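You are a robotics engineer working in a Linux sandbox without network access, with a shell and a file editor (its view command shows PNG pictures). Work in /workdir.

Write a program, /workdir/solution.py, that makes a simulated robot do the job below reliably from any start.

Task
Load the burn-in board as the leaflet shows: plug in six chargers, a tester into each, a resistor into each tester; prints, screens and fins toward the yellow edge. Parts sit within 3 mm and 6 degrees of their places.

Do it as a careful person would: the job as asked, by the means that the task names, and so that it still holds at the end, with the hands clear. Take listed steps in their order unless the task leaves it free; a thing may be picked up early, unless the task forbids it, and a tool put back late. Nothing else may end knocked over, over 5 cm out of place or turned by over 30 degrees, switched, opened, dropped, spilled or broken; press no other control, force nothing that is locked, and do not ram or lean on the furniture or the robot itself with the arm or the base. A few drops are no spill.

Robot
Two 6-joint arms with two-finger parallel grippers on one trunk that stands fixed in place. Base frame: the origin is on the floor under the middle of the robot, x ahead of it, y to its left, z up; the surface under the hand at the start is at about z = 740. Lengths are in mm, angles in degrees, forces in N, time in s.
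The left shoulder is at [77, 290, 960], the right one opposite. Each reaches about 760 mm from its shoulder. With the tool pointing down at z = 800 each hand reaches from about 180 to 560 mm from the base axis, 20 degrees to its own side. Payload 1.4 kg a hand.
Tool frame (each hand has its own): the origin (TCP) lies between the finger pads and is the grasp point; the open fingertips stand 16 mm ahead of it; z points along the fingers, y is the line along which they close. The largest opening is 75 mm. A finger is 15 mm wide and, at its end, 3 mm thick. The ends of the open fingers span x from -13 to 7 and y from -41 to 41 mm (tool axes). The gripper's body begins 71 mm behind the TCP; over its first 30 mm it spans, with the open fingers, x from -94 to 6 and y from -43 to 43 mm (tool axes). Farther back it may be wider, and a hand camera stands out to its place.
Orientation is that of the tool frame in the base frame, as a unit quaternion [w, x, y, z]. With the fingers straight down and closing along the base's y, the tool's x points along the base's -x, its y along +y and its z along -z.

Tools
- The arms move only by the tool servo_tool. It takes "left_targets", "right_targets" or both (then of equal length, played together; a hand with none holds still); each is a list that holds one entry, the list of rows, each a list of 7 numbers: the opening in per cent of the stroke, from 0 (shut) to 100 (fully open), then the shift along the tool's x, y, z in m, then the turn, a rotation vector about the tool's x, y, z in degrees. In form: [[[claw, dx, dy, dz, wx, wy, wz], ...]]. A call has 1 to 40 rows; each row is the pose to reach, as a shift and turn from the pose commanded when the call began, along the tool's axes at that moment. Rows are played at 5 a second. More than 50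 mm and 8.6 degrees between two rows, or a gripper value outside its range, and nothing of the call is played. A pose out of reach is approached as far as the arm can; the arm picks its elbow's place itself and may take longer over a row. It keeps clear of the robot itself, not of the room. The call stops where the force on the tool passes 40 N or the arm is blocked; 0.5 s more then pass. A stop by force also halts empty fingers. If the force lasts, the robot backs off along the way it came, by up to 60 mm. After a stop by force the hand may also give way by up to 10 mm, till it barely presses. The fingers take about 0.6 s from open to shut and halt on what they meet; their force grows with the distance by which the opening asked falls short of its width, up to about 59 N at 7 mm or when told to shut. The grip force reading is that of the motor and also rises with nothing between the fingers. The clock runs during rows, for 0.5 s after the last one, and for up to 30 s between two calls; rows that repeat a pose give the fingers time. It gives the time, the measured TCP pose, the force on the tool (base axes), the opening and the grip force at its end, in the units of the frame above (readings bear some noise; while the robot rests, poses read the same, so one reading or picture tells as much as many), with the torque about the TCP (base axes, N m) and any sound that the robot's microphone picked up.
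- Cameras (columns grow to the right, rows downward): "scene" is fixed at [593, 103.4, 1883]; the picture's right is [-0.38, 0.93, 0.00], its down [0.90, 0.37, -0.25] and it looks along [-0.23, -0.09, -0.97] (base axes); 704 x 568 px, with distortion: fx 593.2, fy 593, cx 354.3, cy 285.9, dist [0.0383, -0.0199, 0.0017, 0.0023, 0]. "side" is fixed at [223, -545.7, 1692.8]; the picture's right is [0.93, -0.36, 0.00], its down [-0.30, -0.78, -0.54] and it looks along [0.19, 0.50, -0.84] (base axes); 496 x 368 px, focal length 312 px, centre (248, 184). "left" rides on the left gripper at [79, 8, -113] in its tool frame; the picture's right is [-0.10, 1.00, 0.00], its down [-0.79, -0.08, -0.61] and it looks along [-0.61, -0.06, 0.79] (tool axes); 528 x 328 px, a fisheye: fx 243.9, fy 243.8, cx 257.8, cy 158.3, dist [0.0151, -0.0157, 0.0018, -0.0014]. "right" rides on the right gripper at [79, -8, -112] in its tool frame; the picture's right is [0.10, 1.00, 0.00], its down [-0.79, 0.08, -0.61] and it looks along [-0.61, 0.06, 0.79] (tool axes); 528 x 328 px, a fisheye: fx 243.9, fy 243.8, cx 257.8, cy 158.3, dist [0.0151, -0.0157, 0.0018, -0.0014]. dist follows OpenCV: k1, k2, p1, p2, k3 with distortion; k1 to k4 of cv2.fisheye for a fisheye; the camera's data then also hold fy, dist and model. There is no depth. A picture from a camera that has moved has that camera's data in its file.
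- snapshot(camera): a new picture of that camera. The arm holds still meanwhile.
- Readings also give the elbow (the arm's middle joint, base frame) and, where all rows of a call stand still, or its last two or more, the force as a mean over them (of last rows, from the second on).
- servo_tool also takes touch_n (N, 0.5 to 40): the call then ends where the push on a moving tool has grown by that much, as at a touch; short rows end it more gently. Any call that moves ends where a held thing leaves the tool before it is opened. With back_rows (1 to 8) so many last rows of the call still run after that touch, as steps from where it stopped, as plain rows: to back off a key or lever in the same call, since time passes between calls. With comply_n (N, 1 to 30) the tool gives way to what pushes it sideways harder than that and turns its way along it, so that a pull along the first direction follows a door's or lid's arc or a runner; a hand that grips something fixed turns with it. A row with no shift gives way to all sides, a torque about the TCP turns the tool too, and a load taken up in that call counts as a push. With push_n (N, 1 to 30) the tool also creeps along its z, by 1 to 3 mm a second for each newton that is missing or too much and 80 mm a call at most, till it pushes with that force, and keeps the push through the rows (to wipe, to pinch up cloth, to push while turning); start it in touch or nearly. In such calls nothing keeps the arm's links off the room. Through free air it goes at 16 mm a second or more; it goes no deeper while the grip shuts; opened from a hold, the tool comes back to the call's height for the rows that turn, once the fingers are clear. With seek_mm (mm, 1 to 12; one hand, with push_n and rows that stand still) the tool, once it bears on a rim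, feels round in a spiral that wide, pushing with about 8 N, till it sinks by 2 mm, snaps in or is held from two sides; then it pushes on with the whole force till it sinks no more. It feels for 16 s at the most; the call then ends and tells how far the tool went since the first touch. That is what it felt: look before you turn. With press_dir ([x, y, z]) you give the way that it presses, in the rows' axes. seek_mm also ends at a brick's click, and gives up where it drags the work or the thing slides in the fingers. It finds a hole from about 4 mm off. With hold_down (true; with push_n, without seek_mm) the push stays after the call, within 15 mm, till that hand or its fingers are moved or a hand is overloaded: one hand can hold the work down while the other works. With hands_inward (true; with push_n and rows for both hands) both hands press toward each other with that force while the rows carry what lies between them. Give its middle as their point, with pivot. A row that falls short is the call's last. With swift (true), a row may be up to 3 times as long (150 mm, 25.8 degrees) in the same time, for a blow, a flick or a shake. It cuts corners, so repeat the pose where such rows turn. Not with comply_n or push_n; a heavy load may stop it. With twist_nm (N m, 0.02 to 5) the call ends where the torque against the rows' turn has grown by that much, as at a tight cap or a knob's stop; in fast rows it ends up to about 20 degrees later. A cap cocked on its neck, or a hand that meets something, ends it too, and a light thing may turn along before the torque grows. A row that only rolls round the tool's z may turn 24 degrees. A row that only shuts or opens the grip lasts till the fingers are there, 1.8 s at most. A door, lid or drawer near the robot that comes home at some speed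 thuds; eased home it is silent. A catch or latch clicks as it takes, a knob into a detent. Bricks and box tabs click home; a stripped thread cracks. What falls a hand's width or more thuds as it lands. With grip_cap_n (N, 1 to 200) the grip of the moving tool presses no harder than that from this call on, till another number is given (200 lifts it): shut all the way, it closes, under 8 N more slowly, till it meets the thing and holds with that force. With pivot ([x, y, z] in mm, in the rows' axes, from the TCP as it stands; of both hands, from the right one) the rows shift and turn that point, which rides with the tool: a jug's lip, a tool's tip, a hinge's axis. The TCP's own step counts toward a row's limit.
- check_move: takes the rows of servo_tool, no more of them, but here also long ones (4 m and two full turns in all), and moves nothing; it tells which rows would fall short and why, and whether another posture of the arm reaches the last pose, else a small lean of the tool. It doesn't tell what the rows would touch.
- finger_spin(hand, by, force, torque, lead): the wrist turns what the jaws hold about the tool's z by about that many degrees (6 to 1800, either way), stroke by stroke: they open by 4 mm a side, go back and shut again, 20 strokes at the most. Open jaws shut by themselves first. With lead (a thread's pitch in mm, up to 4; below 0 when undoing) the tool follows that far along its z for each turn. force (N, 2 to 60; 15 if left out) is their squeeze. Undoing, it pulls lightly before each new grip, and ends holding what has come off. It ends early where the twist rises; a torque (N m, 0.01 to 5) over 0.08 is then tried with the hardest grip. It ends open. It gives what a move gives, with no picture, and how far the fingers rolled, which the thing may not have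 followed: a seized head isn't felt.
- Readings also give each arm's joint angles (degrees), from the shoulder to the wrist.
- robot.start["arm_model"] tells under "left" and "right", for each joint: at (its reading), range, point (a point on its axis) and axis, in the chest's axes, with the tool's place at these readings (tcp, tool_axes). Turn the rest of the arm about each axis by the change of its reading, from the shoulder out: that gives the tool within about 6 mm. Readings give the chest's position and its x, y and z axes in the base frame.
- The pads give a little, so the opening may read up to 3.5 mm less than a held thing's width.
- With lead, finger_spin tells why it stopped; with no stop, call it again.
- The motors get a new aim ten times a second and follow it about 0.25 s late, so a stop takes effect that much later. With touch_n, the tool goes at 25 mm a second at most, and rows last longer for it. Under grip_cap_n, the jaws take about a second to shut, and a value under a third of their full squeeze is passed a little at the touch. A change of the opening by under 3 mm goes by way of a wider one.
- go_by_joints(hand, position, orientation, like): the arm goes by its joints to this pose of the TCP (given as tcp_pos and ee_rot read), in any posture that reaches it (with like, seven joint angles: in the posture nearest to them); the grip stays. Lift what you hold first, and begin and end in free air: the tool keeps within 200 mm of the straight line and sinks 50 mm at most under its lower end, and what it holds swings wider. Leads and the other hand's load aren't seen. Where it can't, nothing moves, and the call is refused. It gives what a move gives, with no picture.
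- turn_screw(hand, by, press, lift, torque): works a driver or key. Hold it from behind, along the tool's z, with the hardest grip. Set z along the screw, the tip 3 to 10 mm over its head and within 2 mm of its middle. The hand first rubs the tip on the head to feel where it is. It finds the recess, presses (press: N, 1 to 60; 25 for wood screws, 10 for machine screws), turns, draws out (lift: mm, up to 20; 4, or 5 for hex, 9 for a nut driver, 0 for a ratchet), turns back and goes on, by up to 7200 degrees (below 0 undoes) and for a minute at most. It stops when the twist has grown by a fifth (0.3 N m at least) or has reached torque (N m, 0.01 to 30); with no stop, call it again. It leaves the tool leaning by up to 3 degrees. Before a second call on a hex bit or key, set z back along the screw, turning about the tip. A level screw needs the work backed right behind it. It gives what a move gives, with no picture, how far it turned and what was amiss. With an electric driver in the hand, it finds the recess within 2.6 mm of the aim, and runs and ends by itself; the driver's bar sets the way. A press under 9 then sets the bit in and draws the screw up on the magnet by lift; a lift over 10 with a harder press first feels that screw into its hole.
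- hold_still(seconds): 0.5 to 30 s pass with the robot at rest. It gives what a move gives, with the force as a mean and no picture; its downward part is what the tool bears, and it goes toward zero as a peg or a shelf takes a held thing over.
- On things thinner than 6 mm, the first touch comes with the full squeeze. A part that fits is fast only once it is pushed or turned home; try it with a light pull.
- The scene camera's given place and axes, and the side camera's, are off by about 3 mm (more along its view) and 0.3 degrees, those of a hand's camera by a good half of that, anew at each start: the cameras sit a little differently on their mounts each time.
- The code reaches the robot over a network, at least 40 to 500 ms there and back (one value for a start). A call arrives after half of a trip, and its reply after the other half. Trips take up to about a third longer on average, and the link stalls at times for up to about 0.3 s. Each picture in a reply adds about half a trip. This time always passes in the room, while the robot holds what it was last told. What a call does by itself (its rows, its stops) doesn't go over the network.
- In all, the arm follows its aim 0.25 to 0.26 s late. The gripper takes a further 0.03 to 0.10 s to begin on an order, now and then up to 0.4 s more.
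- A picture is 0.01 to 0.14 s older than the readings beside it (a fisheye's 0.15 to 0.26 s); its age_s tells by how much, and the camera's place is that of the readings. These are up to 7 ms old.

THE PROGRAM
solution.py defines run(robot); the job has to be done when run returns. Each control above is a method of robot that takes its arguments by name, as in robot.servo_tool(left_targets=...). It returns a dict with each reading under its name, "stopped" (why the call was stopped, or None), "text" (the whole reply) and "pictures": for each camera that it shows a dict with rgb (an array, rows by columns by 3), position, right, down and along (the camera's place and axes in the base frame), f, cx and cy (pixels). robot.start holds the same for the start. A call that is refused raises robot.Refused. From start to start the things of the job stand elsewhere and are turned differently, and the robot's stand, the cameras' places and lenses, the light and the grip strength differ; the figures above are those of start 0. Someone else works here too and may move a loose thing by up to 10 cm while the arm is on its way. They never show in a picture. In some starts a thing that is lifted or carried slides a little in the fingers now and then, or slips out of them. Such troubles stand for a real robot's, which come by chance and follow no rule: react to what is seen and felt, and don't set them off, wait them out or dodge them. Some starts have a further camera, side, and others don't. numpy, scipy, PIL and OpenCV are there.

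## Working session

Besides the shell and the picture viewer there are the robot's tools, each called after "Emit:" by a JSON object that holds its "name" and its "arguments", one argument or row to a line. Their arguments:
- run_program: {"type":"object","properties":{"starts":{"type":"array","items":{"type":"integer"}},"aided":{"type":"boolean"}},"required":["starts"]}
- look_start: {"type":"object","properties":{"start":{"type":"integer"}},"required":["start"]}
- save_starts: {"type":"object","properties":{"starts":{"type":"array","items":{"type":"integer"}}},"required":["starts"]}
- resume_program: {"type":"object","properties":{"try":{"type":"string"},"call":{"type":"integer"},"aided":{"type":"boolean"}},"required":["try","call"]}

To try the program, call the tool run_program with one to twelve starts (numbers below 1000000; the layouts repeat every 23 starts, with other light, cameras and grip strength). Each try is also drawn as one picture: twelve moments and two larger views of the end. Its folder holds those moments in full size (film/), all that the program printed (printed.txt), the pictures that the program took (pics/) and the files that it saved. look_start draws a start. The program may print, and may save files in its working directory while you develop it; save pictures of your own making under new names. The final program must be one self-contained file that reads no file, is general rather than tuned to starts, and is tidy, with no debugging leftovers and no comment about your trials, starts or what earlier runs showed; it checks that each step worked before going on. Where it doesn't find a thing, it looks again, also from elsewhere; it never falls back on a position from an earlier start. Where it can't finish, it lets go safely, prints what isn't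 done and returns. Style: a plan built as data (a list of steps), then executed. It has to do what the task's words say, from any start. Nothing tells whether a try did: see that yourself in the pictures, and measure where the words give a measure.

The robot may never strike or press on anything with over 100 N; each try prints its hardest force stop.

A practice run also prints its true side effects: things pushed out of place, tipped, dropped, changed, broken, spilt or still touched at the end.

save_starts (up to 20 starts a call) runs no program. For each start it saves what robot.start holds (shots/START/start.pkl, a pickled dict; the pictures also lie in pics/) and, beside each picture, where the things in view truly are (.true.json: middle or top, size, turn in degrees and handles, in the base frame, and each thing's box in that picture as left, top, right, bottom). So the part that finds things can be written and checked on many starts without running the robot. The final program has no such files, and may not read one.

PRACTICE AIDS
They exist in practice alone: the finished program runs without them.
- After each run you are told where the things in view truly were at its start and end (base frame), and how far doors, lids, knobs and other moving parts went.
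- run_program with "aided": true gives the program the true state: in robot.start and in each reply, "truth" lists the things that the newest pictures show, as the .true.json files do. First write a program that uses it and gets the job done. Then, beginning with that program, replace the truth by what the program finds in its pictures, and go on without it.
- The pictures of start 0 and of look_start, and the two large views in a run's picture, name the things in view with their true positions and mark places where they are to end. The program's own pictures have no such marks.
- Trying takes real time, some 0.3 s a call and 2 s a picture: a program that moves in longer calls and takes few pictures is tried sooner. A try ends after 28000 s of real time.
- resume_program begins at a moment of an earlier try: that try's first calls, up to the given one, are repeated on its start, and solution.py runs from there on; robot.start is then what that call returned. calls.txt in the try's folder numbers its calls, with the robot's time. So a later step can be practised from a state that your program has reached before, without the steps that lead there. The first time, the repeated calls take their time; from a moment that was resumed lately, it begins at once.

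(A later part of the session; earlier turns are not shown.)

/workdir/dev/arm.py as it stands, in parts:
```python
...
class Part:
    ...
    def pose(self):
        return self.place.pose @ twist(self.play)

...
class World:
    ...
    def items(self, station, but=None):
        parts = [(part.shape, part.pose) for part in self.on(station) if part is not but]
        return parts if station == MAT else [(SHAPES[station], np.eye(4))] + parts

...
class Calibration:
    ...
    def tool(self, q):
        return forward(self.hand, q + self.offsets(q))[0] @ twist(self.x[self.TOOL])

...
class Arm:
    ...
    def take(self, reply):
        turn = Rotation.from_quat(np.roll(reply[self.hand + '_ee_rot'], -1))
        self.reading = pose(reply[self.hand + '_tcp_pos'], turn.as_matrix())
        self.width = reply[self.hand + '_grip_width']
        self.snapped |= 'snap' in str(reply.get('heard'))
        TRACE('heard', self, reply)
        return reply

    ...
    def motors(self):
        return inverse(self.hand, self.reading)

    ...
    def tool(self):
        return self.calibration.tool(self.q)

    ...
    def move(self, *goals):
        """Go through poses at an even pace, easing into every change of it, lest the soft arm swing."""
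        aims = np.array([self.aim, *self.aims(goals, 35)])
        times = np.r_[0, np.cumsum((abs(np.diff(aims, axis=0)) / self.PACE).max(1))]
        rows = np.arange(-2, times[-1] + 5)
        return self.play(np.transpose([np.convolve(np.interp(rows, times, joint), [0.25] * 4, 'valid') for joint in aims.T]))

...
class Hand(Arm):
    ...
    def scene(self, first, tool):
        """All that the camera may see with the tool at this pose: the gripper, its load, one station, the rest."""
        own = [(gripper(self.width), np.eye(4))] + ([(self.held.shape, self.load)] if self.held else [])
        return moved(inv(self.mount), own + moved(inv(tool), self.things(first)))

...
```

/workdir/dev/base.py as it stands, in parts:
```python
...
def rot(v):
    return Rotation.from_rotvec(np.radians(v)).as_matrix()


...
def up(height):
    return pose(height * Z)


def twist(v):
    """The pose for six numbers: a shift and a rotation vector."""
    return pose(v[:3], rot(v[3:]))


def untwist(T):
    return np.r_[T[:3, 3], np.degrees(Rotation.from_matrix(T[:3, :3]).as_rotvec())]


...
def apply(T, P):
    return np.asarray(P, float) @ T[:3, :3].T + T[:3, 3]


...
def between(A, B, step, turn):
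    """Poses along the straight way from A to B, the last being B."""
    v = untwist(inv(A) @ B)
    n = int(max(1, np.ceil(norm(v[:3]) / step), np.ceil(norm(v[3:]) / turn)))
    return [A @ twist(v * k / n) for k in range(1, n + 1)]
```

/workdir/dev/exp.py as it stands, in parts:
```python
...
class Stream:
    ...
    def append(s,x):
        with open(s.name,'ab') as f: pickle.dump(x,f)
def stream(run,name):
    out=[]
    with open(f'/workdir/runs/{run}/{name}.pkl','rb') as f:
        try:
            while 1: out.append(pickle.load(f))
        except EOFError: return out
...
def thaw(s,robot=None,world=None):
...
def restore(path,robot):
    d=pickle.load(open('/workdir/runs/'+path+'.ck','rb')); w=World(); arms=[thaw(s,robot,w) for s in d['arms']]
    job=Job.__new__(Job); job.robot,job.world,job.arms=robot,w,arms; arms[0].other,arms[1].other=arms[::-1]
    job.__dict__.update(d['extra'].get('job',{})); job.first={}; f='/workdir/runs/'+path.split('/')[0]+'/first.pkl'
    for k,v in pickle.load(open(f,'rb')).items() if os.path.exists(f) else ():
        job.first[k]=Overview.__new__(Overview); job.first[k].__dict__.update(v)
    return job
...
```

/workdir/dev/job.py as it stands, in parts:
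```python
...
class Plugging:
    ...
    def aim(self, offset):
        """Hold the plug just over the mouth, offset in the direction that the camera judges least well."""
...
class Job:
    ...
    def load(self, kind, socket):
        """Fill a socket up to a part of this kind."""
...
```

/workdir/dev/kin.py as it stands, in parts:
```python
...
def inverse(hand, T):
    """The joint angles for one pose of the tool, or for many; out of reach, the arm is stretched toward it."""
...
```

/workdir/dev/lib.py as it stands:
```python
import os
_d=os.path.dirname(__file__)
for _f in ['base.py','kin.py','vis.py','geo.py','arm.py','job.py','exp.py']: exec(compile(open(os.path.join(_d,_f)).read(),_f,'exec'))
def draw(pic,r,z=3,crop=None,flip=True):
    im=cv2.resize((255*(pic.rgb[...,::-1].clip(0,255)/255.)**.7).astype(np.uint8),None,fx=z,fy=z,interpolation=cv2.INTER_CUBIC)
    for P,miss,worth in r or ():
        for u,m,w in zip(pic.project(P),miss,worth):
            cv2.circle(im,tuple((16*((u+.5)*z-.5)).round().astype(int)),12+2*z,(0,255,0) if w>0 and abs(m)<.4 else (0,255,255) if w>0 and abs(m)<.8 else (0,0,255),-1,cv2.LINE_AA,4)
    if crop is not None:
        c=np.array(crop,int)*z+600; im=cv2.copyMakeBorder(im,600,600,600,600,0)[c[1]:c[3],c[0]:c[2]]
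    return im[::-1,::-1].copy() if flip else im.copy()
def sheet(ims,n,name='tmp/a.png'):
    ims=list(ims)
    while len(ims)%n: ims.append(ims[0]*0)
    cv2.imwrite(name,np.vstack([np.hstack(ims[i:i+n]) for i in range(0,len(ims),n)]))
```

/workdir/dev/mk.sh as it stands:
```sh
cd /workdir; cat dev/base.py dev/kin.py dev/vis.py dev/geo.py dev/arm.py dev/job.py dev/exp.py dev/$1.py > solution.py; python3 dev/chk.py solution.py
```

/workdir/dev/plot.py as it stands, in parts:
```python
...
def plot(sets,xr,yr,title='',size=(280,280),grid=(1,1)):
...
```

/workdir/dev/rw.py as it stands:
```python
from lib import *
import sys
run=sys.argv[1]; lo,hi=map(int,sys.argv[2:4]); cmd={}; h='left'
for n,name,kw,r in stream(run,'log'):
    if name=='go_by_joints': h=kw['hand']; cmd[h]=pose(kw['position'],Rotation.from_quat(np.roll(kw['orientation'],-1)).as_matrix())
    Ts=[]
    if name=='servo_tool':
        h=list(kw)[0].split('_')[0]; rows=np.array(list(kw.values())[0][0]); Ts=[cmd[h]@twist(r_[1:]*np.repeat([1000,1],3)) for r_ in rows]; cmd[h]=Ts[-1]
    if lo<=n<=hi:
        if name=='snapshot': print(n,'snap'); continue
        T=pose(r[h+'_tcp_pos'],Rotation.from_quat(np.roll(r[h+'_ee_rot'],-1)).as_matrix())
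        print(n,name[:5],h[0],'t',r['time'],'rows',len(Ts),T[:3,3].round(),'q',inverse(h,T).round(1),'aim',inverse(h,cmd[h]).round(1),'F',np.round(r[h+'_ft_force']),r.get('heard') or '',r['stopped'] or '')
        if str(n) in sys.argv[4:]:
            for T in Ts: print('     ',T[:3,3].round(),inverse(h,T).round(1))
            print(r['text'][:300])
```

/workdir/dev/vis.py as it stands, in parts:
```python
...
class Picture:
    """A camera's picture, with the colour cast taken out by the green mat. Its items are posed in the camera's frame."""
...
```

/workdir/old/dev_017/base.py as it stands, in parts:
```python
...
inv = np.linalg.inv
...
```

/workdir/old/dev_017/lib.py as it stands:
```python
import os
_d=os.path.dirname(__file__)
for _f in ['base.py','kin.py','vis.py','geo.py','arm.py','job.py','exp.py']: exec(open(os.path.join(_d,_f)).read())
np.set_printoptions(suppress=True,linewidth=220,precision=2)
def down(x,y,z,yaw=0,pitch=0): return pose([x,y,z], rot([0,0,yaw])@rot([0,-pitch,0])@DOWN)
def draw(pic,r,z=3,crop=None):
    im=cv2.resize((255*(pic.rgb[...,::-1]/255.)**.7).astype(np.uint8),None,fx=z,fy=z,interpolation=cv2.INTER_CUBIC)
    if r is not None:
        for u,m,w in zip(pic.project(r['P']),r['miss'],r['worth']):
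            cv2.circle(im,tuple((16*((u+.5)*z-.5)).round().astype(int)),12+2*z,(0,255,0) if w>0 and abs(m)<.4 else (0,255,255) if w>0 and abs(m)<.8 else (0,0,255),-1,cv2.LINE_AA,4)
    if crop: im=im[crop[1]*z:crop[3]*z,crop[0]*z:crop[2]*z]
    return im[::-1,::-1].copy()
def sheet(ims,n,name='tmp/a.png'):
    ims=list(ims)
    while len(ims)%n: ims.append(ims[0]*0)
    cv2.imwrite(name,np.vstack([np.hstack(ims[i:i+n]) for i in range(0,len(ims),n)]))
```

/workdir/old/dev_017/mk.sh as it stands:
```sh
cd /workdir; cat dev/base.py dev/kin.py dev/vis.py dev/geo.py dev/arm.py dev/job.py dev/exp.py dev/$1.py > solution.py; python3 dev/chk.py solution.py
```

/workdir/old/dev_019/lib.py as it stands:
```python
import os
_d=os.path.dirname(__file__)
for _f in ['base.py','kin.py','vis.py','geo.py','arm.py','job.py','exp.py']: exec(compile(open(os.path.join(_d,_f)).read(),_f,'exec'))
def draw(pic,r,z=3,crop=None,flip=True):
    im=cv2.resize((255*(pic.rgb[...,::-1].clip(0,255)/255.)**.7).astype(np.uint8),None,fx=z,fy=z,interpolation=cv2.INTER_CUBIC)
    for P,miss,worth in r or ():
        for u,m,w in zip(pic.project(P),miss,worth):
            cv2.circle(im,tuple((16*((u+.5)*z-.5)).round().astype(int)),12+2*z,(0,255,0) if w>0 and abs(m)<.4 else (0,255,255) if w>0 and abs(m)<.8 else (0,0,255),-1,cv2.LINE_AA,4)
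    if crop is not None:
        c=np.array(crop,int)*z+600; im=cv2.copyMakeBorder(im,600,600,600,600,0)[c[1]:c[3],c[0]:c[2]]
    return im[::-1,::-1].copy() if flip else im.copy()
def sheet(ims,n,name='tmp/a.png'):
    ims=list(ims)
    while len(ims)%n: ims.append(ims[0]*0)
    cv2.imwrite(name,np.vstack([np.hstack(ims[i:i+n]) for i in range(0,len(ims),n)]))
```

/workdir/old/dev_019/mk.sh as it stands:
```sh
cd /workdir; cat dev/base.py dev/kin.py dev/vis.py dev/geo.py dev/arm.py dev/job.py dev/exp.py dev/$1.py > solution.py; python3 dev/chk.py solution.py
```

```bash
cd /workdir && PYTHONPATH=$PYTHONPATH:dev python3 dev/rw.py 023_start208 136 142 139; python3 -c "
from PIL import Image
a=Image.open('runs/030_start208/film/05_245s.png'); b=Image.open('runs/030_start208/film/06_251s.png'); print(a.size)
c=Image.new('RGB',(a.width*2,a.height)); c.paste(a,(0,0)); c.paste(b,(a.width,0)); c.save('tmp/a.png')"
```

```text
136 servo r t 243.3 rows 2 [602.  -0. 842.] q [ 33.6  70.5 -59.1  44.8 -23.6  23.5] aim [ 33.9  67.8 -56.5  44.6 -23.   23.6] F [11.  7. -2.]  
137 servo r t 244.6 rows 2 [602.  -0. 846.] q [ 33.6  69.9 -58.6  44.5 -23.6  23.4] aim [ 33.9  66.4 -56.5  44.6 -23.   23.6] F [12.  7. -2.]  
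138 servo r t 245.8 rows 2 [602.  -0. 854.] q [ 33.6  68.3 -57.3  44.2 -23.4  23.5] aim [ 33.9  65.1 -56.5  44.6 -23.   23.6] F [ 6.  4. -3.]  
139 servo r t 249.8 rows 15 [ 498. -218.  865.] q [ 14.1  22.3  19.7  12.5 -11.8   8.7] aim [ 14.2  20.4  17.9  10.6 -10.8   7.8] F [-2. -0. -4.]  
      [594.   4. 880.] [ 34.7  61.5 -48.5  40.  -25.1  24.7]
      [581.   2. 885.] [ 35.4  56.7 -40.5  37.  -25.6  25.2]
      [569.   2. 889.] [ 36.1  53.4 -35.5  35.8 -26.   25.9]
      [557.   0. 895.] [ 36.8  50.  -30.6  34.5 -26.5  26.5]
      [533.  -1. 905.] [ 38.3  44.3 -23.   33.4 -27.4  27.8]
      [535. -23. 901.] [ 35.6  41.5 -17.7  30.5 -24.2  25. ]
      [533. -41. 901.] [ 34.   38.4 -12.3  27.5 -23.3  23.7]
      [531. -58. 899.] [ 32.3  36.1  -8.   25.2 -22.3  22.2]
      [529. -76. 899.] [ 30.6  33.6  -3.7  22.8 -21.3  20.8]
      [ 526. -110.  897.] [ 26.9  29.4   3.4  18.8 -19.   17.7]
      [ 523. -144.  896.] [ 23.   25.9   9.3  15.5 -16.5  14.5]
      [ 520. -177.  895.] [ 18.7  22.9  14.1  12.8 -13.8  11.2]
      [ 517. -211.  894.] [ 14.2  20.4  17.9  10.6 -10.8   7.8]
      [ 517. -211.  894.] [ 14.2  20.4  17.9  10.6 -10.8   7.8]
      [ 517. -211.  894.] [ 14.2  20.4  17.9  10.6 -10.8   7.8]
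time: 249.8
left_tcp_pos: [316.7, 451.7, 984.9]
left_ee_rot: [0.163, -0.005, 0.987, -0.004]
left_ft_force: [-3.3, -3.3, -2.9]
left_mean force: [-2.98, -2.21, -1.75]
left_wrist_torque: [0.12, -0.03, 0.06]
left_grip_width: 57.4
left_grasp_force: 0.0
left_joint angles: [-32.0, -0.7, 0.0, 103.7, 61.2, 7
140 snap
141 snap
142 snap
(640, 400)
```

View /workdir/tmp/a.png

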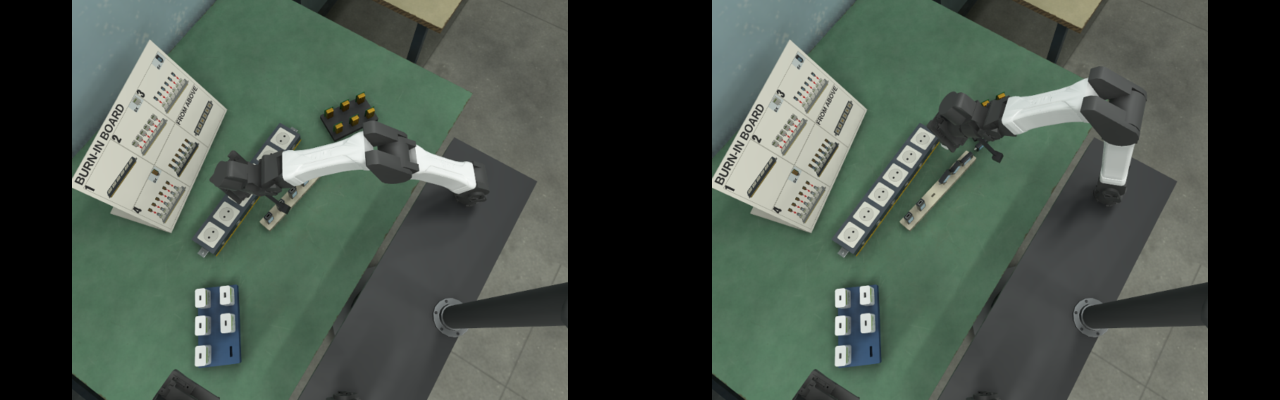

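```bash
cd /workdir && cat > dev/x3.py <<'E'
def main(robot):
    l=[l for l in stream('023_start208','looks') if l['n']==142][0]; job=restore('023_start208/d40',robot)
    a=job.arms[1]=thaw(l['state'],robot,job.world); a.other=job.arms[0]; a.take(robot.start); a.aim=np.array([33.9,65.1,-56.5,44.6,-23,23.6]); a.aim_known=True
    T=[a.calibration.tool(np.array(q)) for q in ([37.7,46.2,-23.8,34.7,-26.2,27.1],[14.8,21.7,17.1,11.9,-12,8.5])]
    S=a.tool
    def tell(name):
        robot.snapshot(camera='scene'); t=robot.truth; t=t['things'] if isinstance(t,dict) else t
        tt=[np.round(x['centre']).astype(int).tolist() for x in t if 'tester' in x['name'] and 'rack' not in x['name']]
        robot.snapshot(camera='right'); t=robot.truth; t=t['things'] if isinstance(t,dict) else t
        c=apply(a.tool@a.load,[0,0,16.3]); n=min(t,key=lambda x:norm(c-x['centre']))
        print(name,'tool',a.tool[:3,3].round(),a.tool[:3,2],'charger',c.round(),'true',n['name'],n['centre'],'\n    ',tt)
    tell('start')
    for h in (45,30,15):
        a.move(*[up(h)@t for t in T]); print(h,(a.tool-up(h)@T[1])[:3,3]); tell('there')
        a.move(up(70)@T[1],up(70)@T[0]); a.move(up(30)@T[0],up(10)@S); tell('back')
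    a.move(T[0]); tell('T0')
    for W in between(T[0],T[1],45,90):
        a.move(W); print((a.tool-W)[:3,3]); tell('step')
E
sh dev/mk.sh x3
```

```text
(no output)
```

Emit:
{"name": "resume_program", "arguments": {
  "try": "023_start208",
  "call": 138,
  "aided": true
}}

```text
start 208: the program ran to its end; ended at 311 s after 43 calls; force stops 0; side effects: burn charger0 is still touched; picture: runs/031_start208/film.png
truly, at the start (base frame, mm): new charger middle [365.0, 359.0, 780.0], turned -51.0 degrees; usb tester middle [483.0, 20.0, 771.0], turned -98.0 degrees; load resistor middle [467.0, -324.0, 771.0], turned -119.0 degrees; new charger middle [408.0, 306.0, 780.0], turned -51.0 degrees; usb tester middle [476.0, -29.0, 771.0], turned -98.0 degrees; load resistor middle [440.0, -372.0, 771.0], turned -119.0 degrees; new charger middle [450.0, 253.0, 780.0], turned -51.0 degrees; usb tester middle [469.0, -79.0, 771.0], turned -98.0 degrees; load resistor middle [413.0, -420.0, 771.0], turned -119.0 degrees; new charger middle [413.0, 398.0, 780.0], turned -51.0 degrees; usb tester middle [462.0, -128.0, 771.0], turned -98.0 degrees; load resistor middle [518.0, -353.0, 771.0], turned -119.0 degrees; new charger middle [456.0, 345.0, 780.0], turned -51.0 degrees; usb tester middle [455.0, -178.0, 771.0], turned -98.0 degrees; load resistor middle [491.0, -401.0, 771.0], turned -119.0 degrees; new charger middle [498.0, 292.0, 780.0], turned -51.0 degrees
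truly, at the end (base frame, mm): new charger middle [511.0, -206.0, 877.0], turned -90.0 degrees; usb tester middle [483.0, 20.0, 771.0], turned -98.0 degrees; load resistor middle [467.0, -324.0, 771.0], turned -119.0 degrees; new charger middle [408.0, 306.0, 780.0], turned -51.0 degrees; usb tester middle [470.0, -29.0, 773.0], turned -98.0 degrees; load resistor middle [440.0, -372.0, 771.0], turned -119.0 degrees; new charger middle [450.0, 253.0, 780.0], turned -51.0 degrees; usb tester middle [456.0, -138.0, 766.0], turned -67.0 degrees; load resistor middle [413.0, -420.0, 771.0], turned -119.0 degrees; new charger middle [414.0, 399.0, 780.0], turned -53.0 degrees; usb tester middle [455.0, -204.0, 774.0], turned -91.0 degrees; load resistor middle [518.0, -353.0, 771.0], turned -119.0 degrees; new charger middle [457.0, 344.0, 780.0], turned -53.0 degrees; usb tester middle [453.0, -247.0, 766.0], turned 100.0 degrees; load resistor middle [491.0, -401.0, 771.0], turned -119.0 degrees; new charger middle [499.0, 291.0, 780.0], turned -51.0 degrees
```

```bash
cd /workdir && cut -c1-200 runs/031_start208/printed.txt | grep -v '^ *$'
```

```text
start tool [607.  15. 865.] [ 0.72  0.01 -0.69] charger [610.  15. 845.] true new charger [587.0, 2.0, 844.0] 
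     [[483, 20, 771], [476, -29, 771], [469, -79, 771], [462, -128, 771], [455, -178, 771]]
45 [-14.51  -4.13 -23.64]
there tool [ 515. -199.  925.] [ 0.68 -0.01 -0.73] charger [ 517. -199.  905.] true new charger [503.0, -208.0, 910.0] 
     [[483, 20, 771], [476, -29, 771], [469, -79, 771], [462, -128, 771], [455, -178, 771]]
back tool [596.   8. 847.] [ 0.67 -0.02 -0.74] charger [597.   7. 827.] true new charger [597.0, 8.0, 859.0] 
     [[483, 20, 771], [476, -29, 771], [469, -79, 771], [462, -128, 771], [455, -178, 771]]
30 [-14.79  -4.86 -23.26]
there tool [ 515. -200.  911.] [ 0.68 -0.01 -0.73] charger [ 516. -200.  891.] true new charger [501.0, -209.0, 894.0] 
     [[483, 20, 771], [476, -29, 771], [469, -79, 771], [462, -128, 771], [455, -178, 771]]
back tool [596.   8. 848.] [ 0.67 -0.03 -0.74] charger [597.   7. 828.] true new charger [607.0, 15.0, 873.0] 
     [[483, 20, 771], [476, -29, 771], [469, -79, 771], [462, -128, 771], [455, -178, 771]]
15 [-15.22  -4.01 -22.36]
there tool [ 514. -199.  897.] [ 0.69 -0.01 -0.73] charger [ 516. -199.  876.] true new charger [499.0, -209.0, 878.0] 
     [[483, 20, 771], [476, -29, 771], [456, -138, 766], [455, -204, 774], [453, -247, 766]]
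back tool [595.   8. 848.] [ 0.67 -0.02 -0.74] charger [597.   7. 828.] true new charger [603.0, 13.0, 871.0] 
     [[483, 20, 771], [476, -29, 771], [456, -138, 766], [455, -204, 774], [453, -247, 766]]
STOP stopped in row 11 (right hand): the arm was blocked; the commanded pose is now the measured one
T0 tool [531.  11. 892.] [ 0.72  0.01 -0.7 ] charger [534.  10. 872.] true new charger [520.0, 2.0, 869.0] 
     [[483, 20, 771], [470, -29, 773], [456, -138, 766], [455, -204, 774], [453, -247, 766]]
[-2.15 -1.89 -8.09]
step tool [534. -30. 895.] [ 0.71  0.   -0.71] charger [536. -30. 875.] true new charger [522.0, -38.0, 875.0] 
     [[483, 20, 771], [470, -29, 773], [456, -138, 766], [455, -204, 774], [453, -247, 766]]
[-2.3  -1.44 -9.77]
step tool [532. -71. 894.] [ 0.71 -0.   -0.71] charger [534. -71. 874.] true new charger [519.0, -80.0, 874.0] 
     [[483, 20, 771], [470, -29, 773], [456, -138, 766], [455, -204, 774], [453, -247, 766]]
[-1.63 -1.35 -9.19]
step tool [ 531. -113.  894.] [ 0.71 -0.   -0.71] charger [ 533. -113.  874.] true new charger [517.0, -122.0, 875.0] 
     [[483, 20, 771], [470, -29, 773], [456, -138, 766], [455, -204, 774], [453, -247, 766]]
[-2.99 -1.53 -8.47]
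step tool [ 528. -155.  895.] [ 0.71  0.   -0.71] charger [ 530. -155.  875.] true new charger [513.0, -164.0, 876.0] 
     [[483, 20, 771], [470, -29, 773], [456, -138, 766], [455, -204, 774], [453, -247, 766]]
[-3.04 -0.71 -8.28]
step tool [ 527. -195.  896.] [ 0.71 -0.   -0.71] charger [ 529. -196.  876.] true new charger [511.0, -206.0, 877.0] 
     [[483, 20, 771], [470, -29, 773], [456, -138, 766], [455, -204, 774], [453, -247, 766]]
ALL DONE
```

```bash
cd /workdir && cat > tmp/q.py <<'E'
from lib import *
for n,name,kw,r in stream('031_start208','log')[:22]:
    h='right'
    if name=='snapshot':
        t=r['truth']; t=t['things'] if isinstance(t,dict) else t
        print(n,kw,[k for k in r],r.get('time'),[x['centre'] for x in t if 'charger' in x['name'] and x['centre'][2]>800]); continue
    T=pose(r[h+'_tcp_pos'],Rotation.from_quat(np.roll(r[h+'_ee_rot'],-1)).as_matrix())
    print(n,name,r['time'],len(list(kw.values())[0][0]),T[:3,3],inverse(h,T).round(1),r[h+'_ft_force'],r['stopped'])
E
PYTHONPATH=$PYTHONPATH:dev python3 tmp/q.py; ls runs/031_start208/pics | head -30; cat runs/031_start208/calls.txt | tail -43 | head -22; for f in runs/031_start208/pics/*right.json; do python3 -c "
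import json,sys; d=json.load(open('$f')); print('$f'[-16:],d['position'],d['along'],d.get('age_s'))"; done | head -8
```

```text
1 {'camera': 'scene'} ['stopped', 'text', 'taken', 'truth'] None [[587.0, 2.0, 844.0]]
2 {'camera': 'right'} ['stopped', 'text', 'taken', 'truth'] None [[587.0, 2.0, 844.0]]
3 servo_tool 251.3 18 [ 500.7 -214.   909.8] [ 14.6  19.2  13.2  22.3 -11.9   8.5] [-1.1, 1.3, -4.2] None
4 {'camera': 'scene'} ['stopped', 'text', 'taken', 'truth'] None [[503.0, -208.0, 910.0]]
5 {'camera': 'right'} ['stopped', 'text', 'taken', 'truth'] None [[503.0, -208.0, 910.0]]
6 servo_tool 256.2 15 [529.9  -3.4 955.6] [ 38.   46.8 -40.4  51.4 -26.   26.9] [-11.5, -11.1, -5.8] None
7 servo_tool 259.7 13 [591.3 -11.2 836.5] [ 33.2  71.7 -61.7  50.4 -23.3  23.5] [8.7, 7.5, 0.2] None
8 {'camera': 'scene'} ['stopped', 'text', 'taken', 'truth'] None [[606.0, 14.0, 877.0]]
9 {'camera': 'right'} ['stopped', 'text', 'taken', 'truth'] None [[597.0, 8.0, 859.0]]
10 servo_tool 265.2 19 [ 500.1 -214.7  895.3] [ 14.5  20.1  15.4  19.1 -11.8   8.7] [-0.9, 1.4, -5.0] None
11 {'camera': 'scene'} ['stopped', 'text', 'taken', 'truth'] None [[486.0, -213.0, 876.0]]
12 {'camera': 'right'} ['stopped', 'text', 'taken', 'truth'] None [[501.0, -209.0, 894.0]]
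13 servo_tool 270.0 15 [530.2  -4.5 956.4] [ 37.8  46.7 -40.4  51.5 -25.8  26.8] [-10.6, -12.4, -5.1] None
14 servo_tool 273.4 13 [591.5 -10.8 838.1] [ 33.2  72.6 -63.8  51.8 -23.3  23.5] [6.4, 4.6, 0.9] None
15 {'camera': 'scene'} ['stopped', 'text', 'taken', 'truth'] None [[610.0, 17.0, 887.0]]
16 {'camera': 'right'} ['stopped', 'text', 'taken', 'truth'] None [[607.0, 15.0, 873.0]]
17 servo_tool 279.0 19 [ 499.5 -214.1  881.1] [ 14.6  20.9  18.   15.2 -11.7   8.5] [-1.1, 1.3, -4.9] None
18 {'camera': 'scene'} ['stopped', 'text', 'taken', 'truth'] None [[483.0, -213.0, 861.0]]
19 {'camera': 'right'} ['stopped', 'text', 'taken', 'truth'] None [[499.0, -209.0, 878.0]]
20 servo_tool 284.0 16 [531.2  -3.5 956.5] [ 37.9  47.4 -41.7  52.2 -26.   26.7] [-12.0, -11.6, -5.3] None
21 servo_tool 287.5 13 [590.6 -10.8 837.8] [ 33.3  71.8 -62.3  51.  -23.3  23.6] [2.1, 3.3, 0.5] None
22 {'camera': 'scene'} ['stopped', 'text', 'taken', 'truth'] None [[610.0, 18.0, 887.0]]
168_scene.json
168_scene.png
169_right.json
169_right.png
171_scene.json
171_scene.png
172_right.json
172_right.png
175_scene.json
175_scene.png
176_right.json
176_right.png
178_scene.json
178_scene.png
179_right.json
179_right.png
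182_scene.json
182_scene.png
183_right.json
183_right.png
185_scene.json
185_scene.png
186_right.json
186_right.png
189_scene.json
189_scene.png
190_right.json
190_right.png
193_scene.json
193_scene.png
139 246.2 s snapshot
140 246.7 s snapshot
141 251.3 s servo_tool
142 251.7 s snapshot
143 252.1 s snapshot
144 256.2 s servo_tool
145 259.7 s servo_tool
146 260.0 s snapshot
147 260.4 s snapshot
148 265.2 s servo_tool
149 265.6 s snapshot
150 266.1 s snapshot
151 270.0 s servo_tool
152 273.4 s servo_tool
153 273.8 s snapshot
154 274.2 s snapshot
155 279.0 s servo_tool
156 279.3 s snapshot
157 279.8 s snapshot
158 284.0 s servo_tool
159 287.5 s servo_tool
160 287.8 s snapshot
s/169_right.json [469.5, -7.8, 888.3] [0.9771, 0.0613, -0.2036] 0.191
s/172_right.json [374.4, -218.5, 954.8] [0.9649, 0.0495, -0.2578] 0.176
s/176_right.json [464.1, -14.5, 879.7] [0.9624, 0.0479, -0.2674] 0.192
s/179_right.json [372.6, -219.3, 939.3] [0.9636, 0.047, -0.263] 0.178
s/183_right.json [462.8, -15.1, 869.8] [0.9567, 0.0424, -0.2881] 0.197
s/186_right.json [370.4, -219.3, 923.6] [0.9646, 0.0513, -0.2588] 0.173
s/190_right.json [463.9, -13.8, 876.5] [0.9608, 0.0467, -0.2734] 0.18
s/194_right.json [393.2, -16.3, 912.6] [0.9751, 0.0621, -0.2131] 0.191Exception ignored on flushing sys.stdout:
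BrokenPipeError: [Errno 32] Broken pipe
Exception ignored on flushing sys.stdout:
BrokenPipeError: [Errno 32] Broken pipe
Exception ignored on flushing sys.stdout:
BrokenPipeError: [Errno 32] Broken pipe
Exception ignored on flushing sys.stdout:
BrokenPipeError: [Errno 32] Broken pipe
Exception ignored on flushing sys.stdout:
BrokenPipeError: [Errno 32] Broken pipe
```

```bash
cd /workdir && cat > dev/x3.py <<'E'
def main(robot):
    l=[l for l in stream('023_start208','looks') if l['n']==142][0]; job=restore('023_start208/d40',robot)
    a=job.arms[1]=thaw(l['state'],robot,job.world); a.other=job.arms[0]; a.take(robot.start); a.aim=np.array([33.9,65.1,-56.5,44.6,-23,23.6]); a.aim_known=True
    T=[a.calibration.tool(np.array(q)) for q in ([37.7,46.2,-23.8,34.7,-26.2,27.1],[14.8,21.7,17.1,11.9,-12,8.5])]
    S=a.tool
    def tell(name):
        print(name,'aim',a.aim.round(1),'\n   end',a.motors.round(1),a.reading[:3,3])
        for k in range(8):
            p=robot.snapshot(camera='right')['pictures']['right']; t=robot.truth; t=t['things'] if isinstance(t,dict) else t
            a.reading=Picture(p).pose@inv(a.given_mount)
            print('      ',a.motors.round(1),a.reading[:3,3].round(),p['age_s'],[x['centre'] for x in t if 'charger' in x['name'] and x['centre'][2]>800])
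    a.move(*[up(45)@t for t in T]); tell('there')
    a.move(up(70)@T[1],up(70)@T[0]); tell('mid'); a.move(up(30)@T[0],up(10)@S); tell('back')
    a.move(*[up(30)@t for t in T]); tell('there')
E
sh dev/mk.sh x3
```

```text
(no output)
```

Emit:
{"name": "resume_program", "arguments": {
  "try": "023_start208",
  "call": 138,
  "aided": true
}}

```text
start 208: the program ran to its end; ended at 278 s after 36 calls; force stops 0; side effects: burn charger0 is still touched; picture: runs/032_start208/film.png
truly, at the start (base frame, mm): new charger middle [365.0, 359.0, 780.0], turned -51.0 degrees; usb tester middle [483.0, 20.0, 771.0], turned -98.0 degrees; load resistor middle [467.0, -324.0, 771.0], turned -119.0 degrees; new charger middle [408.0, 306.0, 780.0], turned -51.0 degrees; usb tester middle [476.0, -29.0, 771.0], turned -98.0 degrees; load resistor middle [440.0, -372.0, 771.0], turned -119.0 degrees; new charger middle [450.0, 253.0, 780.0], turned -51.0 degrees; usb tester middle [469.0, -79.0, 771.0], turned -98.0 degrees; load resistor middle [413.0, -420.0, 771.0], turned -119.0 degrees; new charger middle [413.0, 398.0, 780.0], turned -51.0 degrees; usb tester middle [462.0, -128.0, 771.0], turned -98.0 degrees; load resistor middle [518.0, -353.0, 771.0], turned -119.0 degrees; new charger middle [456.0, 345.0, 780.0], turned -51.0 degrees; usb tester middle [455.0, -178.0, 771.0], turned -98.0 degrees; load resistor middle [491.0, -401.0, 771.0], turned -119.0 degrees; new charger middle [498.0, 292.0, 780.0], turned -51.0 degrees
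truly, at the end (base frame, mm): new charger middle [504.0, -209.0, 896.0], turned -91.0 degrees; usb tester middle [483.0, 20.0, 771.0], turned -98.0 degrees; load resistor middle [467.0, -324.0, 771.0], turned -119.0 degrees; new charger middle [408.0, 306.0, 780.0], turned -51.0 degrees; usb tester middle [476.0, -29.0, 771.0], turned -98.0 degrees; load resistor middle [440.0, -372.0, 771.0], turned -119.0 degrees; new charger middle [450.0, 253.0, 780.0], turned -51.0 degrees; usb tester middle [466.0, -100.0, 773.0], turned -97.0 degrees; load resistor middle [413.0, -420.0, 771.0], turned -119.0 degrees; new charger middle [414.0, 399.0, 780.0], turned -53.0 degrees; usb tester middle [460.0, -143.0, 775.0], turned -97.0 degrees; load resistor middle [518.0, -353.0, 771.0], turned -119.0 degrees; new charger middle [457.0, 344.0, 780.0], turned -53.0 degrees; usb tester middle [455.0, -180.0, 773.0], turned -97.0 degrees; load resistor middle [491.0, -401.0, 771.0], turned -119.0 degrees; new charger middle [499.0, 291.0, 780.0], turned -51.0 degrees
```

```bash
cd /workdir && cut -c1-200 runs/032_start208/printed.txt | grep -v '^ *$'
```

```text
there aim [ 14.2  17.3  11.4  20.3 -10.8   7.8] 
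   end [ 14.6  19.2  12.7  22.5 -11.8   8.6] [ 502.2 -213.5  911.7]
       [ 14.6  19.3  12.4  22.2 -11.8   8.6] [ 505. -213.  913.] 0.198 [[505.0, -207.0, 910.0]]
       [ 14.6  19.3  12.4  22.2 -11.8   8.6] [ 505. -213.  913.] 0.18 [[505.0, -207.0, 910.0]]
       [ 14.6  19.3  12.4  22.2 -11.8   8.6] [ 505. -213.  914.] 0.171 [[505.0, -207.0, 910.0]]
       [ 14.6  19.3  12.3  22.2 -11.8   8.6] [ 505. -213.  914.] 0.186 [[505.0, -207.0, 910.0]]
       [ 14.6  19.3  12.3  22.2 -11.8   8.6] [ 505. -213.  914.] 0.178 [[505.0, -207.0, 910.0]]
       [ 14.6  19.3  12.4  22.1 -11.8   8.6] [ 505. -213.  914.] 0.17 [[506.0, -207.0, 910.0]]
       [ 14.6  19.3  12.4  22.2 -11.8   8.6] [ 505. -213.  914.] 0.175 [[506.0, -207.0, 911.0]]
       [ 14.6  19.3  12.3  22.2 -11.8   8.6] [ 505. -213.  914.] 0.166 [[506.0, -207.0, 911.0]]
mid aim [ 38.3  48.3 -42.1  52.6 -27.3  27.8] 
   end [ 37.9  47.1 -41.1  51.9 -26.1  27. ] [530.3  -3.6 955.8]
       [ 37.9  47.1 -40.9  51.8 -26.1  27. ] [530.  -4. 955.] 0.191 [[526.0, 8.0, 946.0]]
       [ 37.9  47.1 -40.8  51.8 -26.1  27. ] [530.  -4. 955.] 0.183 [[526.0, 8.0, 946.0]]
       [ 37.9  47.1 -40.9  51.8 -26.1  27. ] [530.  -4. 955.] 0.188 [[526.0, 8.0, 946.0]]
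       [ 37.9  47.1 -40.9  51.8 -26.1  27. ] [530.  -4. 955.] 0.18 [[526.0, 8.0, 946.0]]
       [ 37.9  47.1 -40.9  51.8 -26.1  27. ] [530.  -4. 955.] 0.172 [[526.0, 8.0, 946.0]]
       [ 37.9  47.1 -40.9  51.8 -26.1  27. ] [530.  -4. 955.] 0.187 [[526.0, 8.0, 946.0]]
       [ 37.9  47.1 -40.9  51.8 -26.1  27. ] [530.  -4. 955.] 0.178 [[526.0, 8.0, 946.0]]
       [ 37.9  47.2 -40.9  51.8 -26.1  27. ] [530.  -4. 955.] 0.193 [[526.0, 8.0, 946.0]]
back aim [ 32.8  71.4 -62.4  48.7 -22.2  22.8] 
   end [ 33.3  71.5 -60.7  50.  -23.4  23.5] [590.2 -12.1 833.7]
       [ 33.3  71.8 -61.9  49.7 -23.5  23.5] [594.  -9. 838.] 0.194 [[610.0, 16.0, 882.0]]
       [ 33.3  71.8 -61.9  49.6 -23.5  23.5] [594.  -9. 838.] 0.176 [[601.0, 9.0, 863.0]]
       [ 33.2  71.7 -61.6  49.4 -23.5  23.5] [595.  -9. 838.] 0.167 [[590.0, 2.0, 845.0]]
       [ 33.2  71.8 -61.8  49.4 -23.4  23.5] [595.  -9. 838.] 0.182 [[580.0, -6.0, 828.0]]
       [ 33.2  71.8 -61.5  49.5 -23.5  23.5] [594. -10. 835.] 0.197 [[577.0, -8.0, 823.0]]
       [ 33.2  71.9 -61.5  49.5 -23.4  23.5] [594. -10. 835.] 0.179 [[577.0, -8.0, 823.0]]
       [ 33.2  71.9 -61.5  49.5 -23.4  23.5] [594. -10. 835.] 0.184 [[577.0, -8.0, 823.0]]
       [ 33.2  71.8 -61.4  49.4 -23.4  23.5] [594. -10. 835.] 0.166 [[577.0, -8.0, 823.0]]
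there aim [ 14.2  18.2  13.7  17.  -10.8   7.8] 
   end [ 14.4  20.   15.4  19.2 -11.7   8.6] [ 500.2 -214.9  895.7]
       [ 14.5  20.1  15.3  19.  -11.7   8.5] [ 501. -215.  895.] 0.17 [[488.0, -213.0, 877.0]]
       [ 14.4  20.1  15.   19.  -11.7   8.5] [ 503. -215.  898.] 0.185 [[503.0, -209.0, 894.0]]
       [ 14.4  20.   15.   18.9 -11.7   8.5] [ 503. -214.  899.] 0.167 [[504.0, -209.0, 895.0]]
       [ 14.4  20.   14.9  18.9 -11.7   8.5] [ 503. -214.  899.] 0.182 [[504.0, -209.0, 895.0]]
       [ 14.4  20.   14.9  18.9 -11.7   8.5] [ 504. -214.  899.] 0.174 [[504.0, -209.0, 895.0]]
       [ 14.4  20.   14.9  18.9 -11.7   8.5] [ 504. -214.  899.] 0.189 [[504.0, -209.0, 895.0]]
       [ 14.4  20.   14.9  18.9 -11.7   8.5] [ 504. -214.  899.] 0.17 [[504.0, -209.0, 896.0]]
       [ 14.4  20.1  14.8  18.9 -11.7   8.5] [ 504. -214.  899.] 0.195 [[504.0, -209.0, 896.0]]
ALL DONE
```

```bash
cd /workdir && cat > tmp/q.py <<'E'
from lib import *
l=[l for l in stream('023_start208','looks') if l['n']==142][0]; a=thaw(l['state'])
print('offs',a.calibration.x[:42].reshape(6,7).round(1),a.calibration.x[42:60].round(1), untwist(a.load))
for n,name,kw,r in stream('032_start208','log'):
    h='right'
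    if name=='snapshot':
        t=r['truth']; t=t['things'] if isinstance(t,dict) else t
        if n in(9,18,20,21,22,23,24,29,30,36): print(n,[{k:v for k,v in x.items() if k not in('name','size','box')} for x in t if 'charger' in x['name'] and x['centre'][2]>800])
        continue
    T=pose(r[h+'_tcp_pos'],Rotation.from_quat(np.roll(r[h+'_ee_rot'],-1)).as_matrix())
    print(n,name,r['time'],T[:3,3],inverse(h,T).round(1),r[h+'_joint angles'],r[h+'_elbow'])
E
PYTHONPATH=$PYTHONPATH:dev python3 tmp/q.py; python3 -c "
from PIL import Image
import glob
f=sorted(glob.glob('runs/032_start208/pics/*right.png')); print(len(f))
c=Image.new('RGB',(528*3,328))
for i,k in enumerate((16,18,22)): c.paste(Image.open(f[k]),(528*i,0))
c.save('tmp/a.png')"
```

```text
offs [[ 1.1  0.  -0.   0.  -0.   0.  -0. ]
 [ 0.6  0.1  0.1 -0.1  0.1  0.1 -0. ]
 [-2.4 -0.3  0.  -0.  -0.   0.1 -0. ]
 [-2.5  0.3 -0.1  0.1 -0.3 -0.3  0.2]
 [-0.2  0.  -0.   0.1 -0.1 -0.1  0.1]
 [ 2.  -0.1 -0.2  0.  -0.  -0.2  0.1]] [-0.  -0.   0.   0.   0.   0.   1.6 -1.6 -2.8 -1.  -2.   0.4 17.4  3.4  0.   0.   0.   0.7] [  24.55    0.18   26.92   -0.31 -133.41    0.56]
1 servo_tool 250.4 [ 502.2 -213.5  911.7] [ 14.6  19.2  12.7  22.5 -11.8   8.6] [14.6, 19.2, 0.0, 102.7, 22.5, 101.8, 8.7] [163.1, -272.9, 1208.9]
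9 [{'centre': [506.0, -207.0, 911.0], 'yaw': -91.0, 'tilt': 2, 'foot_top_z': [874.0, 947.0]}]
10 servo_tool 258.1 [530.3  -3.6 955.8] [ 37.9  47.1 -41.1  51.9 -26.1  27. ] [37.9, 47.1, 0.0, 49.0, 51.9, 116.1, 27.1] [228.0, -168.9, 1140.1]
18 [{'centre': [526.0, 8.0, 946.0], 'yaw': -90.0, 'tilt': 0, 'foot_top_z': [910.0, 982.0]}]
19 servo_tool 265.4 [590.2 -12.1 833.7] [ 33.3  71.5 -60.7  50.  -23.4  23.5] [33.3, 71.6, 0.0, 29.1, 50.1, 113.5, 23.6] [286.1, -151.9, 1043.0]
20 [{'centre': [610.0, 16.0, 882.0], 'yaw': -90.0, 'tilt': 5, 'foot_top_z': [845.0, 920.0]}]
21 [{'centre': [601.0, 9.0, 863.0], 'yaw': -90.0, 'tilt': 3, 'foot_top_z': [827.0, 900.0]}]
22 [{'centre': [590.0, 2.0, 845.0], 'yaw': -90.0, 'tilt': 0, 'foot_top_z': [809.0, 881.0]}]
23 [{'centre': [580.0, -6.0, 828.0], 'yaw': -90.0, 'tilt': 3, 'foot_top_z': [791.0, 864.0]}]
24 [{'centre': [577.0, -8.0, 823.0], 'yaw': -90.0, 'tilt': 4, 'foot_top_z': [786.0, 860.0]}]
28 servo_tool 273.9 [ 500.2 -214.9  895.7] [ 14.4  20.   15.4  19.2 -11.7   8.6] [14.4, 20.0, 0.0, 105.4, 19.2, 101.7, 8.6] [167.0, -272.2, 1207.8]
29 [{'centre': [488.0, -213.0, 877.0], 'yaw': -90.0, 'tilt': 5, 'foot_top_z': [840.0, 914.0]}]
30 [{'centre': [503.0, -209.0, 894.0], 'yaw': -91.0, 'tilt': 2, 'foot_top_z': [857.0, 930.0]}]
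36 [{'centre': [504.0, -209.0, 896.0], 'yaw': -91.0, 'tilt': 2, 'foot_top_z': [859.0, 932.0]}]
32
```

View /workdir/tmp/a.png

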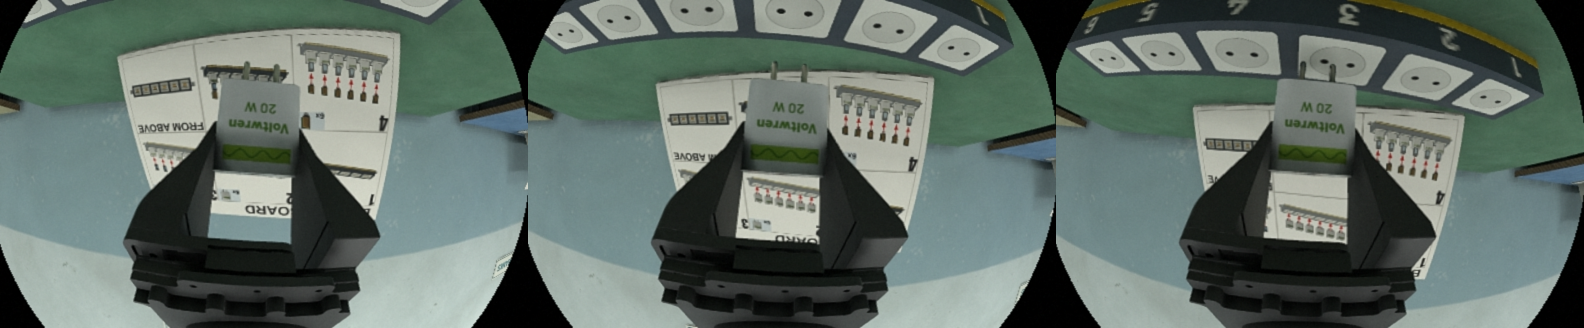

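```bash
cd /workdir && cat dev/lib.py; cat > tmp/q.py <<'E'
from lib import *
import matplotlib; 
E
python3 -c "import matplotlib; print(matplotlib.__version__)"; cat dev/plot.py | head -30; cat > tmp/q.py <<'E'
from lib import *
for n,name,kw,r in stream('023_start208','log')[:12]:
    if 'truth' in r:
        t=r['truth']; t=t['things'] if isinstance(t,dict) else t
        if len(t)>15:
            for x in t:
                if x['name'] not in('new charger','usb tester','load resistor'): print(x)
            break
E
PYTHONPATH=$PYTHONPATH:dev python3 tmp/q.py | cut -c1-300
```

```text
import os
_d=os.path.dirname(__file__)
for _f in ['base.py','kin.py','vis.py','geo.py','arm.py','job.py','exp.py']: exec(compile(open(os.path.join(_d,_f)).read(),_f,'exec'))
def draw(pic,r,z=3,crop=None,flip=True):
    im=cv2.resize((255*(pic.rgb[...,::-1].clip(0,255)/255.)**.7).astype(np.uint8),None,fx=z,fy=z,interpolation=cv2.INTER_CUBIC)
    for P,miss,worth in r or ():
        for u,m,w in zip(pic.project(P),miss,worth):
            cv2.circle(im,tuple((16*((u+.5)*z-.5)).round().astype(int)),12+2*z,(0,255,0) if w>0 and abs(m)<.4 else (0,255,255) if w>0 and abs(m)<.8 else (0,0,255),-1,cv2.LINE_AA,4)
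    if crop is not None:
        c=np.array(crop,int)*z+600; im=cv2.copyMakeBorder(im,600,600,600,600,0)[c[1]:c[3],c[0]:c[2]]
    return im[::-1,::-1].copy() if flip else im.copy()
def sheet(ims,n,name='tmp/a.png'):
    ims=list(ims)
    while len(ims)%n: ims.append(ims[0]*0)
    cv2.imwrite(name,np.vstack([np.hstack(ims[i:i+n]) for i in range(0,len(ims),n)]))
import cv2,numpy as np
def plot(sets,xr,yr,title='',size=(280,280),grid=(1,1)):
    im=np.full((size[1],size[0],3),255,np.uint8)
    f=lambda x,y:(int((x-xr[0])/(xr[1]-xr[0])*size[0]),int((yr[1]-y)/(yr[1]-yr[0])*size[1]))
    for x in np.arange(np.ceil(xr[0]/grid[0]),xr[1]/grid[0])*grid[0]: cv2.line(im,f(x,yr[0]),f(x,yr[1]),(120,)*3 if x==0 else (225,)*3)
    for y in np.arange(np.ceil(yr[0]/grid[1]),yr[1]/grid[1])*grid[1]: cv2.line(im,f(xr[0],y),f(xr[1],y),(120,)*3 if y==0 else (225,)*3)
    for (X,Y),c in zip(sets,[(0,0,220),(200,0,0),(0,150,0),(0,140,230),(150,0,150),(0,0,0)]):
        for x,y in zip(X,Y): cv2.circle(im,f(x,y),2,c,-1)
    cv2.putText(im,title,(4,14),0,.45,(0,0,0)); cv2.rectangle(im,(0,0),(size[0]-1,size[1]-1),(0,0,0)); return imTraceback (most recent call last):
  File "<string>", line 1, in <module>
    import matplotlib; print(matplotlib.__version__)
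    ^^^^^^^^^^^^^^^^^
ModuleNotFoundError: No module named 'matplotlib'
```

```bash
cd /workdir && cat > tmp/q.py <<'E'
from lib import *
import json,glob
f=sorted(glob.glob('shots/1/pics/*scene.true.json'))[0]
t=json.load(open(f)); t=t['things'] if isinstance(t,dict) else t
print([x['name'] for x in t]); print(t[0])
for run in range(208,214):
  last=None
  for n,name,kw,r in stream(f'023_start{run}','log'):
    if 'truth' in r and kw.get('camera')=='scene': last=r['truth']
  t=last; t=t['things'] if isinstance(t,dict) else t
  print(run,[(x['centre'],x['yaw']) for x in t if 'charger' in x['name'] and abs(x['centre'][2]-793)<2])
E
PYTHONPATH=$PYTHONPATH:dev python3 tmp/q.py | cut -c1-600; ls runs | tr '\n' ' '
```

```text
['new charger', 'usb tester', 'load resistor', 'new charger', 'usb tester', 'load resistor', 'new charger', 'usb tester', 'load resistor', 'new charger', 'usb tester', 'load resistor', 'new charger', 'usb tester', 'load resistor', 'new charger']
{'name': 'new charger', 'centre': [365.0, 359.0, 780.0], 'size': [46.0, 26.0, 71.0], 'yaw': -51.0, 'tilt': 0, 'foot_top_z': [745.0, 816.0], 'box': [174, 443, 200, 474]}
208 [([590.0, -205.0, 793.0], -90.0), ([590.0, -135.0, 793.0], -90.0), ([590.0, -65.0, 793.0], -90.0)]
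209 [([590.0, -205.0, 793.0], -90.0), ([590.0, -135.0, 793.0], -90.0)]
210 [([590.0, -205.0, 793.0], -90.0), ([590.0, -135.0, 793.0], -90.0), ([590.0, -65.0, 793.0], -90.0)]
211 [([590.0, -255.0, 793.0], -90.0)]
212 [([590.0, -205.0, 793.0], -90.0), ([590.0, -135.0, 793.0], -90.0)]
213 [([590.0, -205.0, 793.0], -90.0), ([590.0, -135.0, 793.0], -90.0)]
003_start10 004_start0 005_start0 006_start0 007_start0 008_start0 009_start0 010_start0 010_start1 011_start0 011_start1 012_start0 012_start1 012_start2 012_start3 013_start0 013_start1 013_start2 014_start0 014_start2 015_start0 015_start1 015_start2 016_start10 016_start11 016_start12 016_start2 016_start20 016_start3 016_start4 016_start5 016_start6 016_start7 016_start8 016_start9 017_start13 017_start14 017_start15 017_start16 017_start17 017_start18 017_start19 017_start21 017_start22 017_start4 017_start8 017_start9 018_start1 018_start4 019_start0 019_start12 019_start16 019_start18 019_start22 019_start3 019_start6 019_start9 021_start15 021_start8 022_start200 022_start201 022_start202 022_start203 022_start204 022_start205 022_start206 022_start207 023_start208 023_start209 023_start210 023_start211 023_start212 023_start213 024_start208 025_start208 026_start208 027_start208 027_start209 028_start208 029_start208 030_start208 031_start208 032_start208 
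```

```bash
cd /workdir && cat > dev/of.py <<'E'
from lib import *
from plot import plot
D={}
for run in range(208,214):
    B=pose([590,-80 if run==211 else -30,740]); L={}
    for l in stream(f'023_start{run}','looks'):
        if l['station']=='board' and l['share']>0.7: L[l['n']]=l
    for n,l in L.items():
        a=thaw(l['state']); T=B@l['tool']@twist(l['x'][:6])
        D.setdefault((run,a.hand),[]).append((n,a.motors,inverse(a.hand,T),a.reading,T,a.aim))
pickle.dump(D,open('tmp/of.pkl','wb'))
E
PYTHONPATH=$PYTHONPATH:dev python3 dev/of.py; cat > tmp/q.py <<'E'
from lib import *
from plot import plot
D=pickle.load(open('tmp/of.pkl','rb')); ims=[];im2=[]
for k,v in D.items():
    if k[1]=='left' and k[0]>210: continue
    q=np.array([x[1] for x in v]); t=np.array([x[2] for x in v])
    ims.append(plot([(q[:,2],(t-q)[:,j]) for j in (1,2,3,0,4)],(-70,60),(-15,25),str(k),size=(330,300),grid=(10,5)))
    e=np.array([rot(-x[1][0]*Z)@(x[4]-x[3])[:3,3] for x in v])
    im2.append(plot([(q[:,2],e[:,j]) for j in (0,1,2)]+[(q[:,2],3*(t-q)[:,1:4].sum(1))],(-70,60),(-30,30),'rad,lat,z,3pitch',size=(330,300),grid=(10,5)))
sheet(ims[:5]+im2[:5]+ims[5:]+[ims[0]*0]+im2[5:],5)
E
PYTHONPATH=$PYTHONPATH:dev python3 tmp/q.py
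```

```text
(no output)
```

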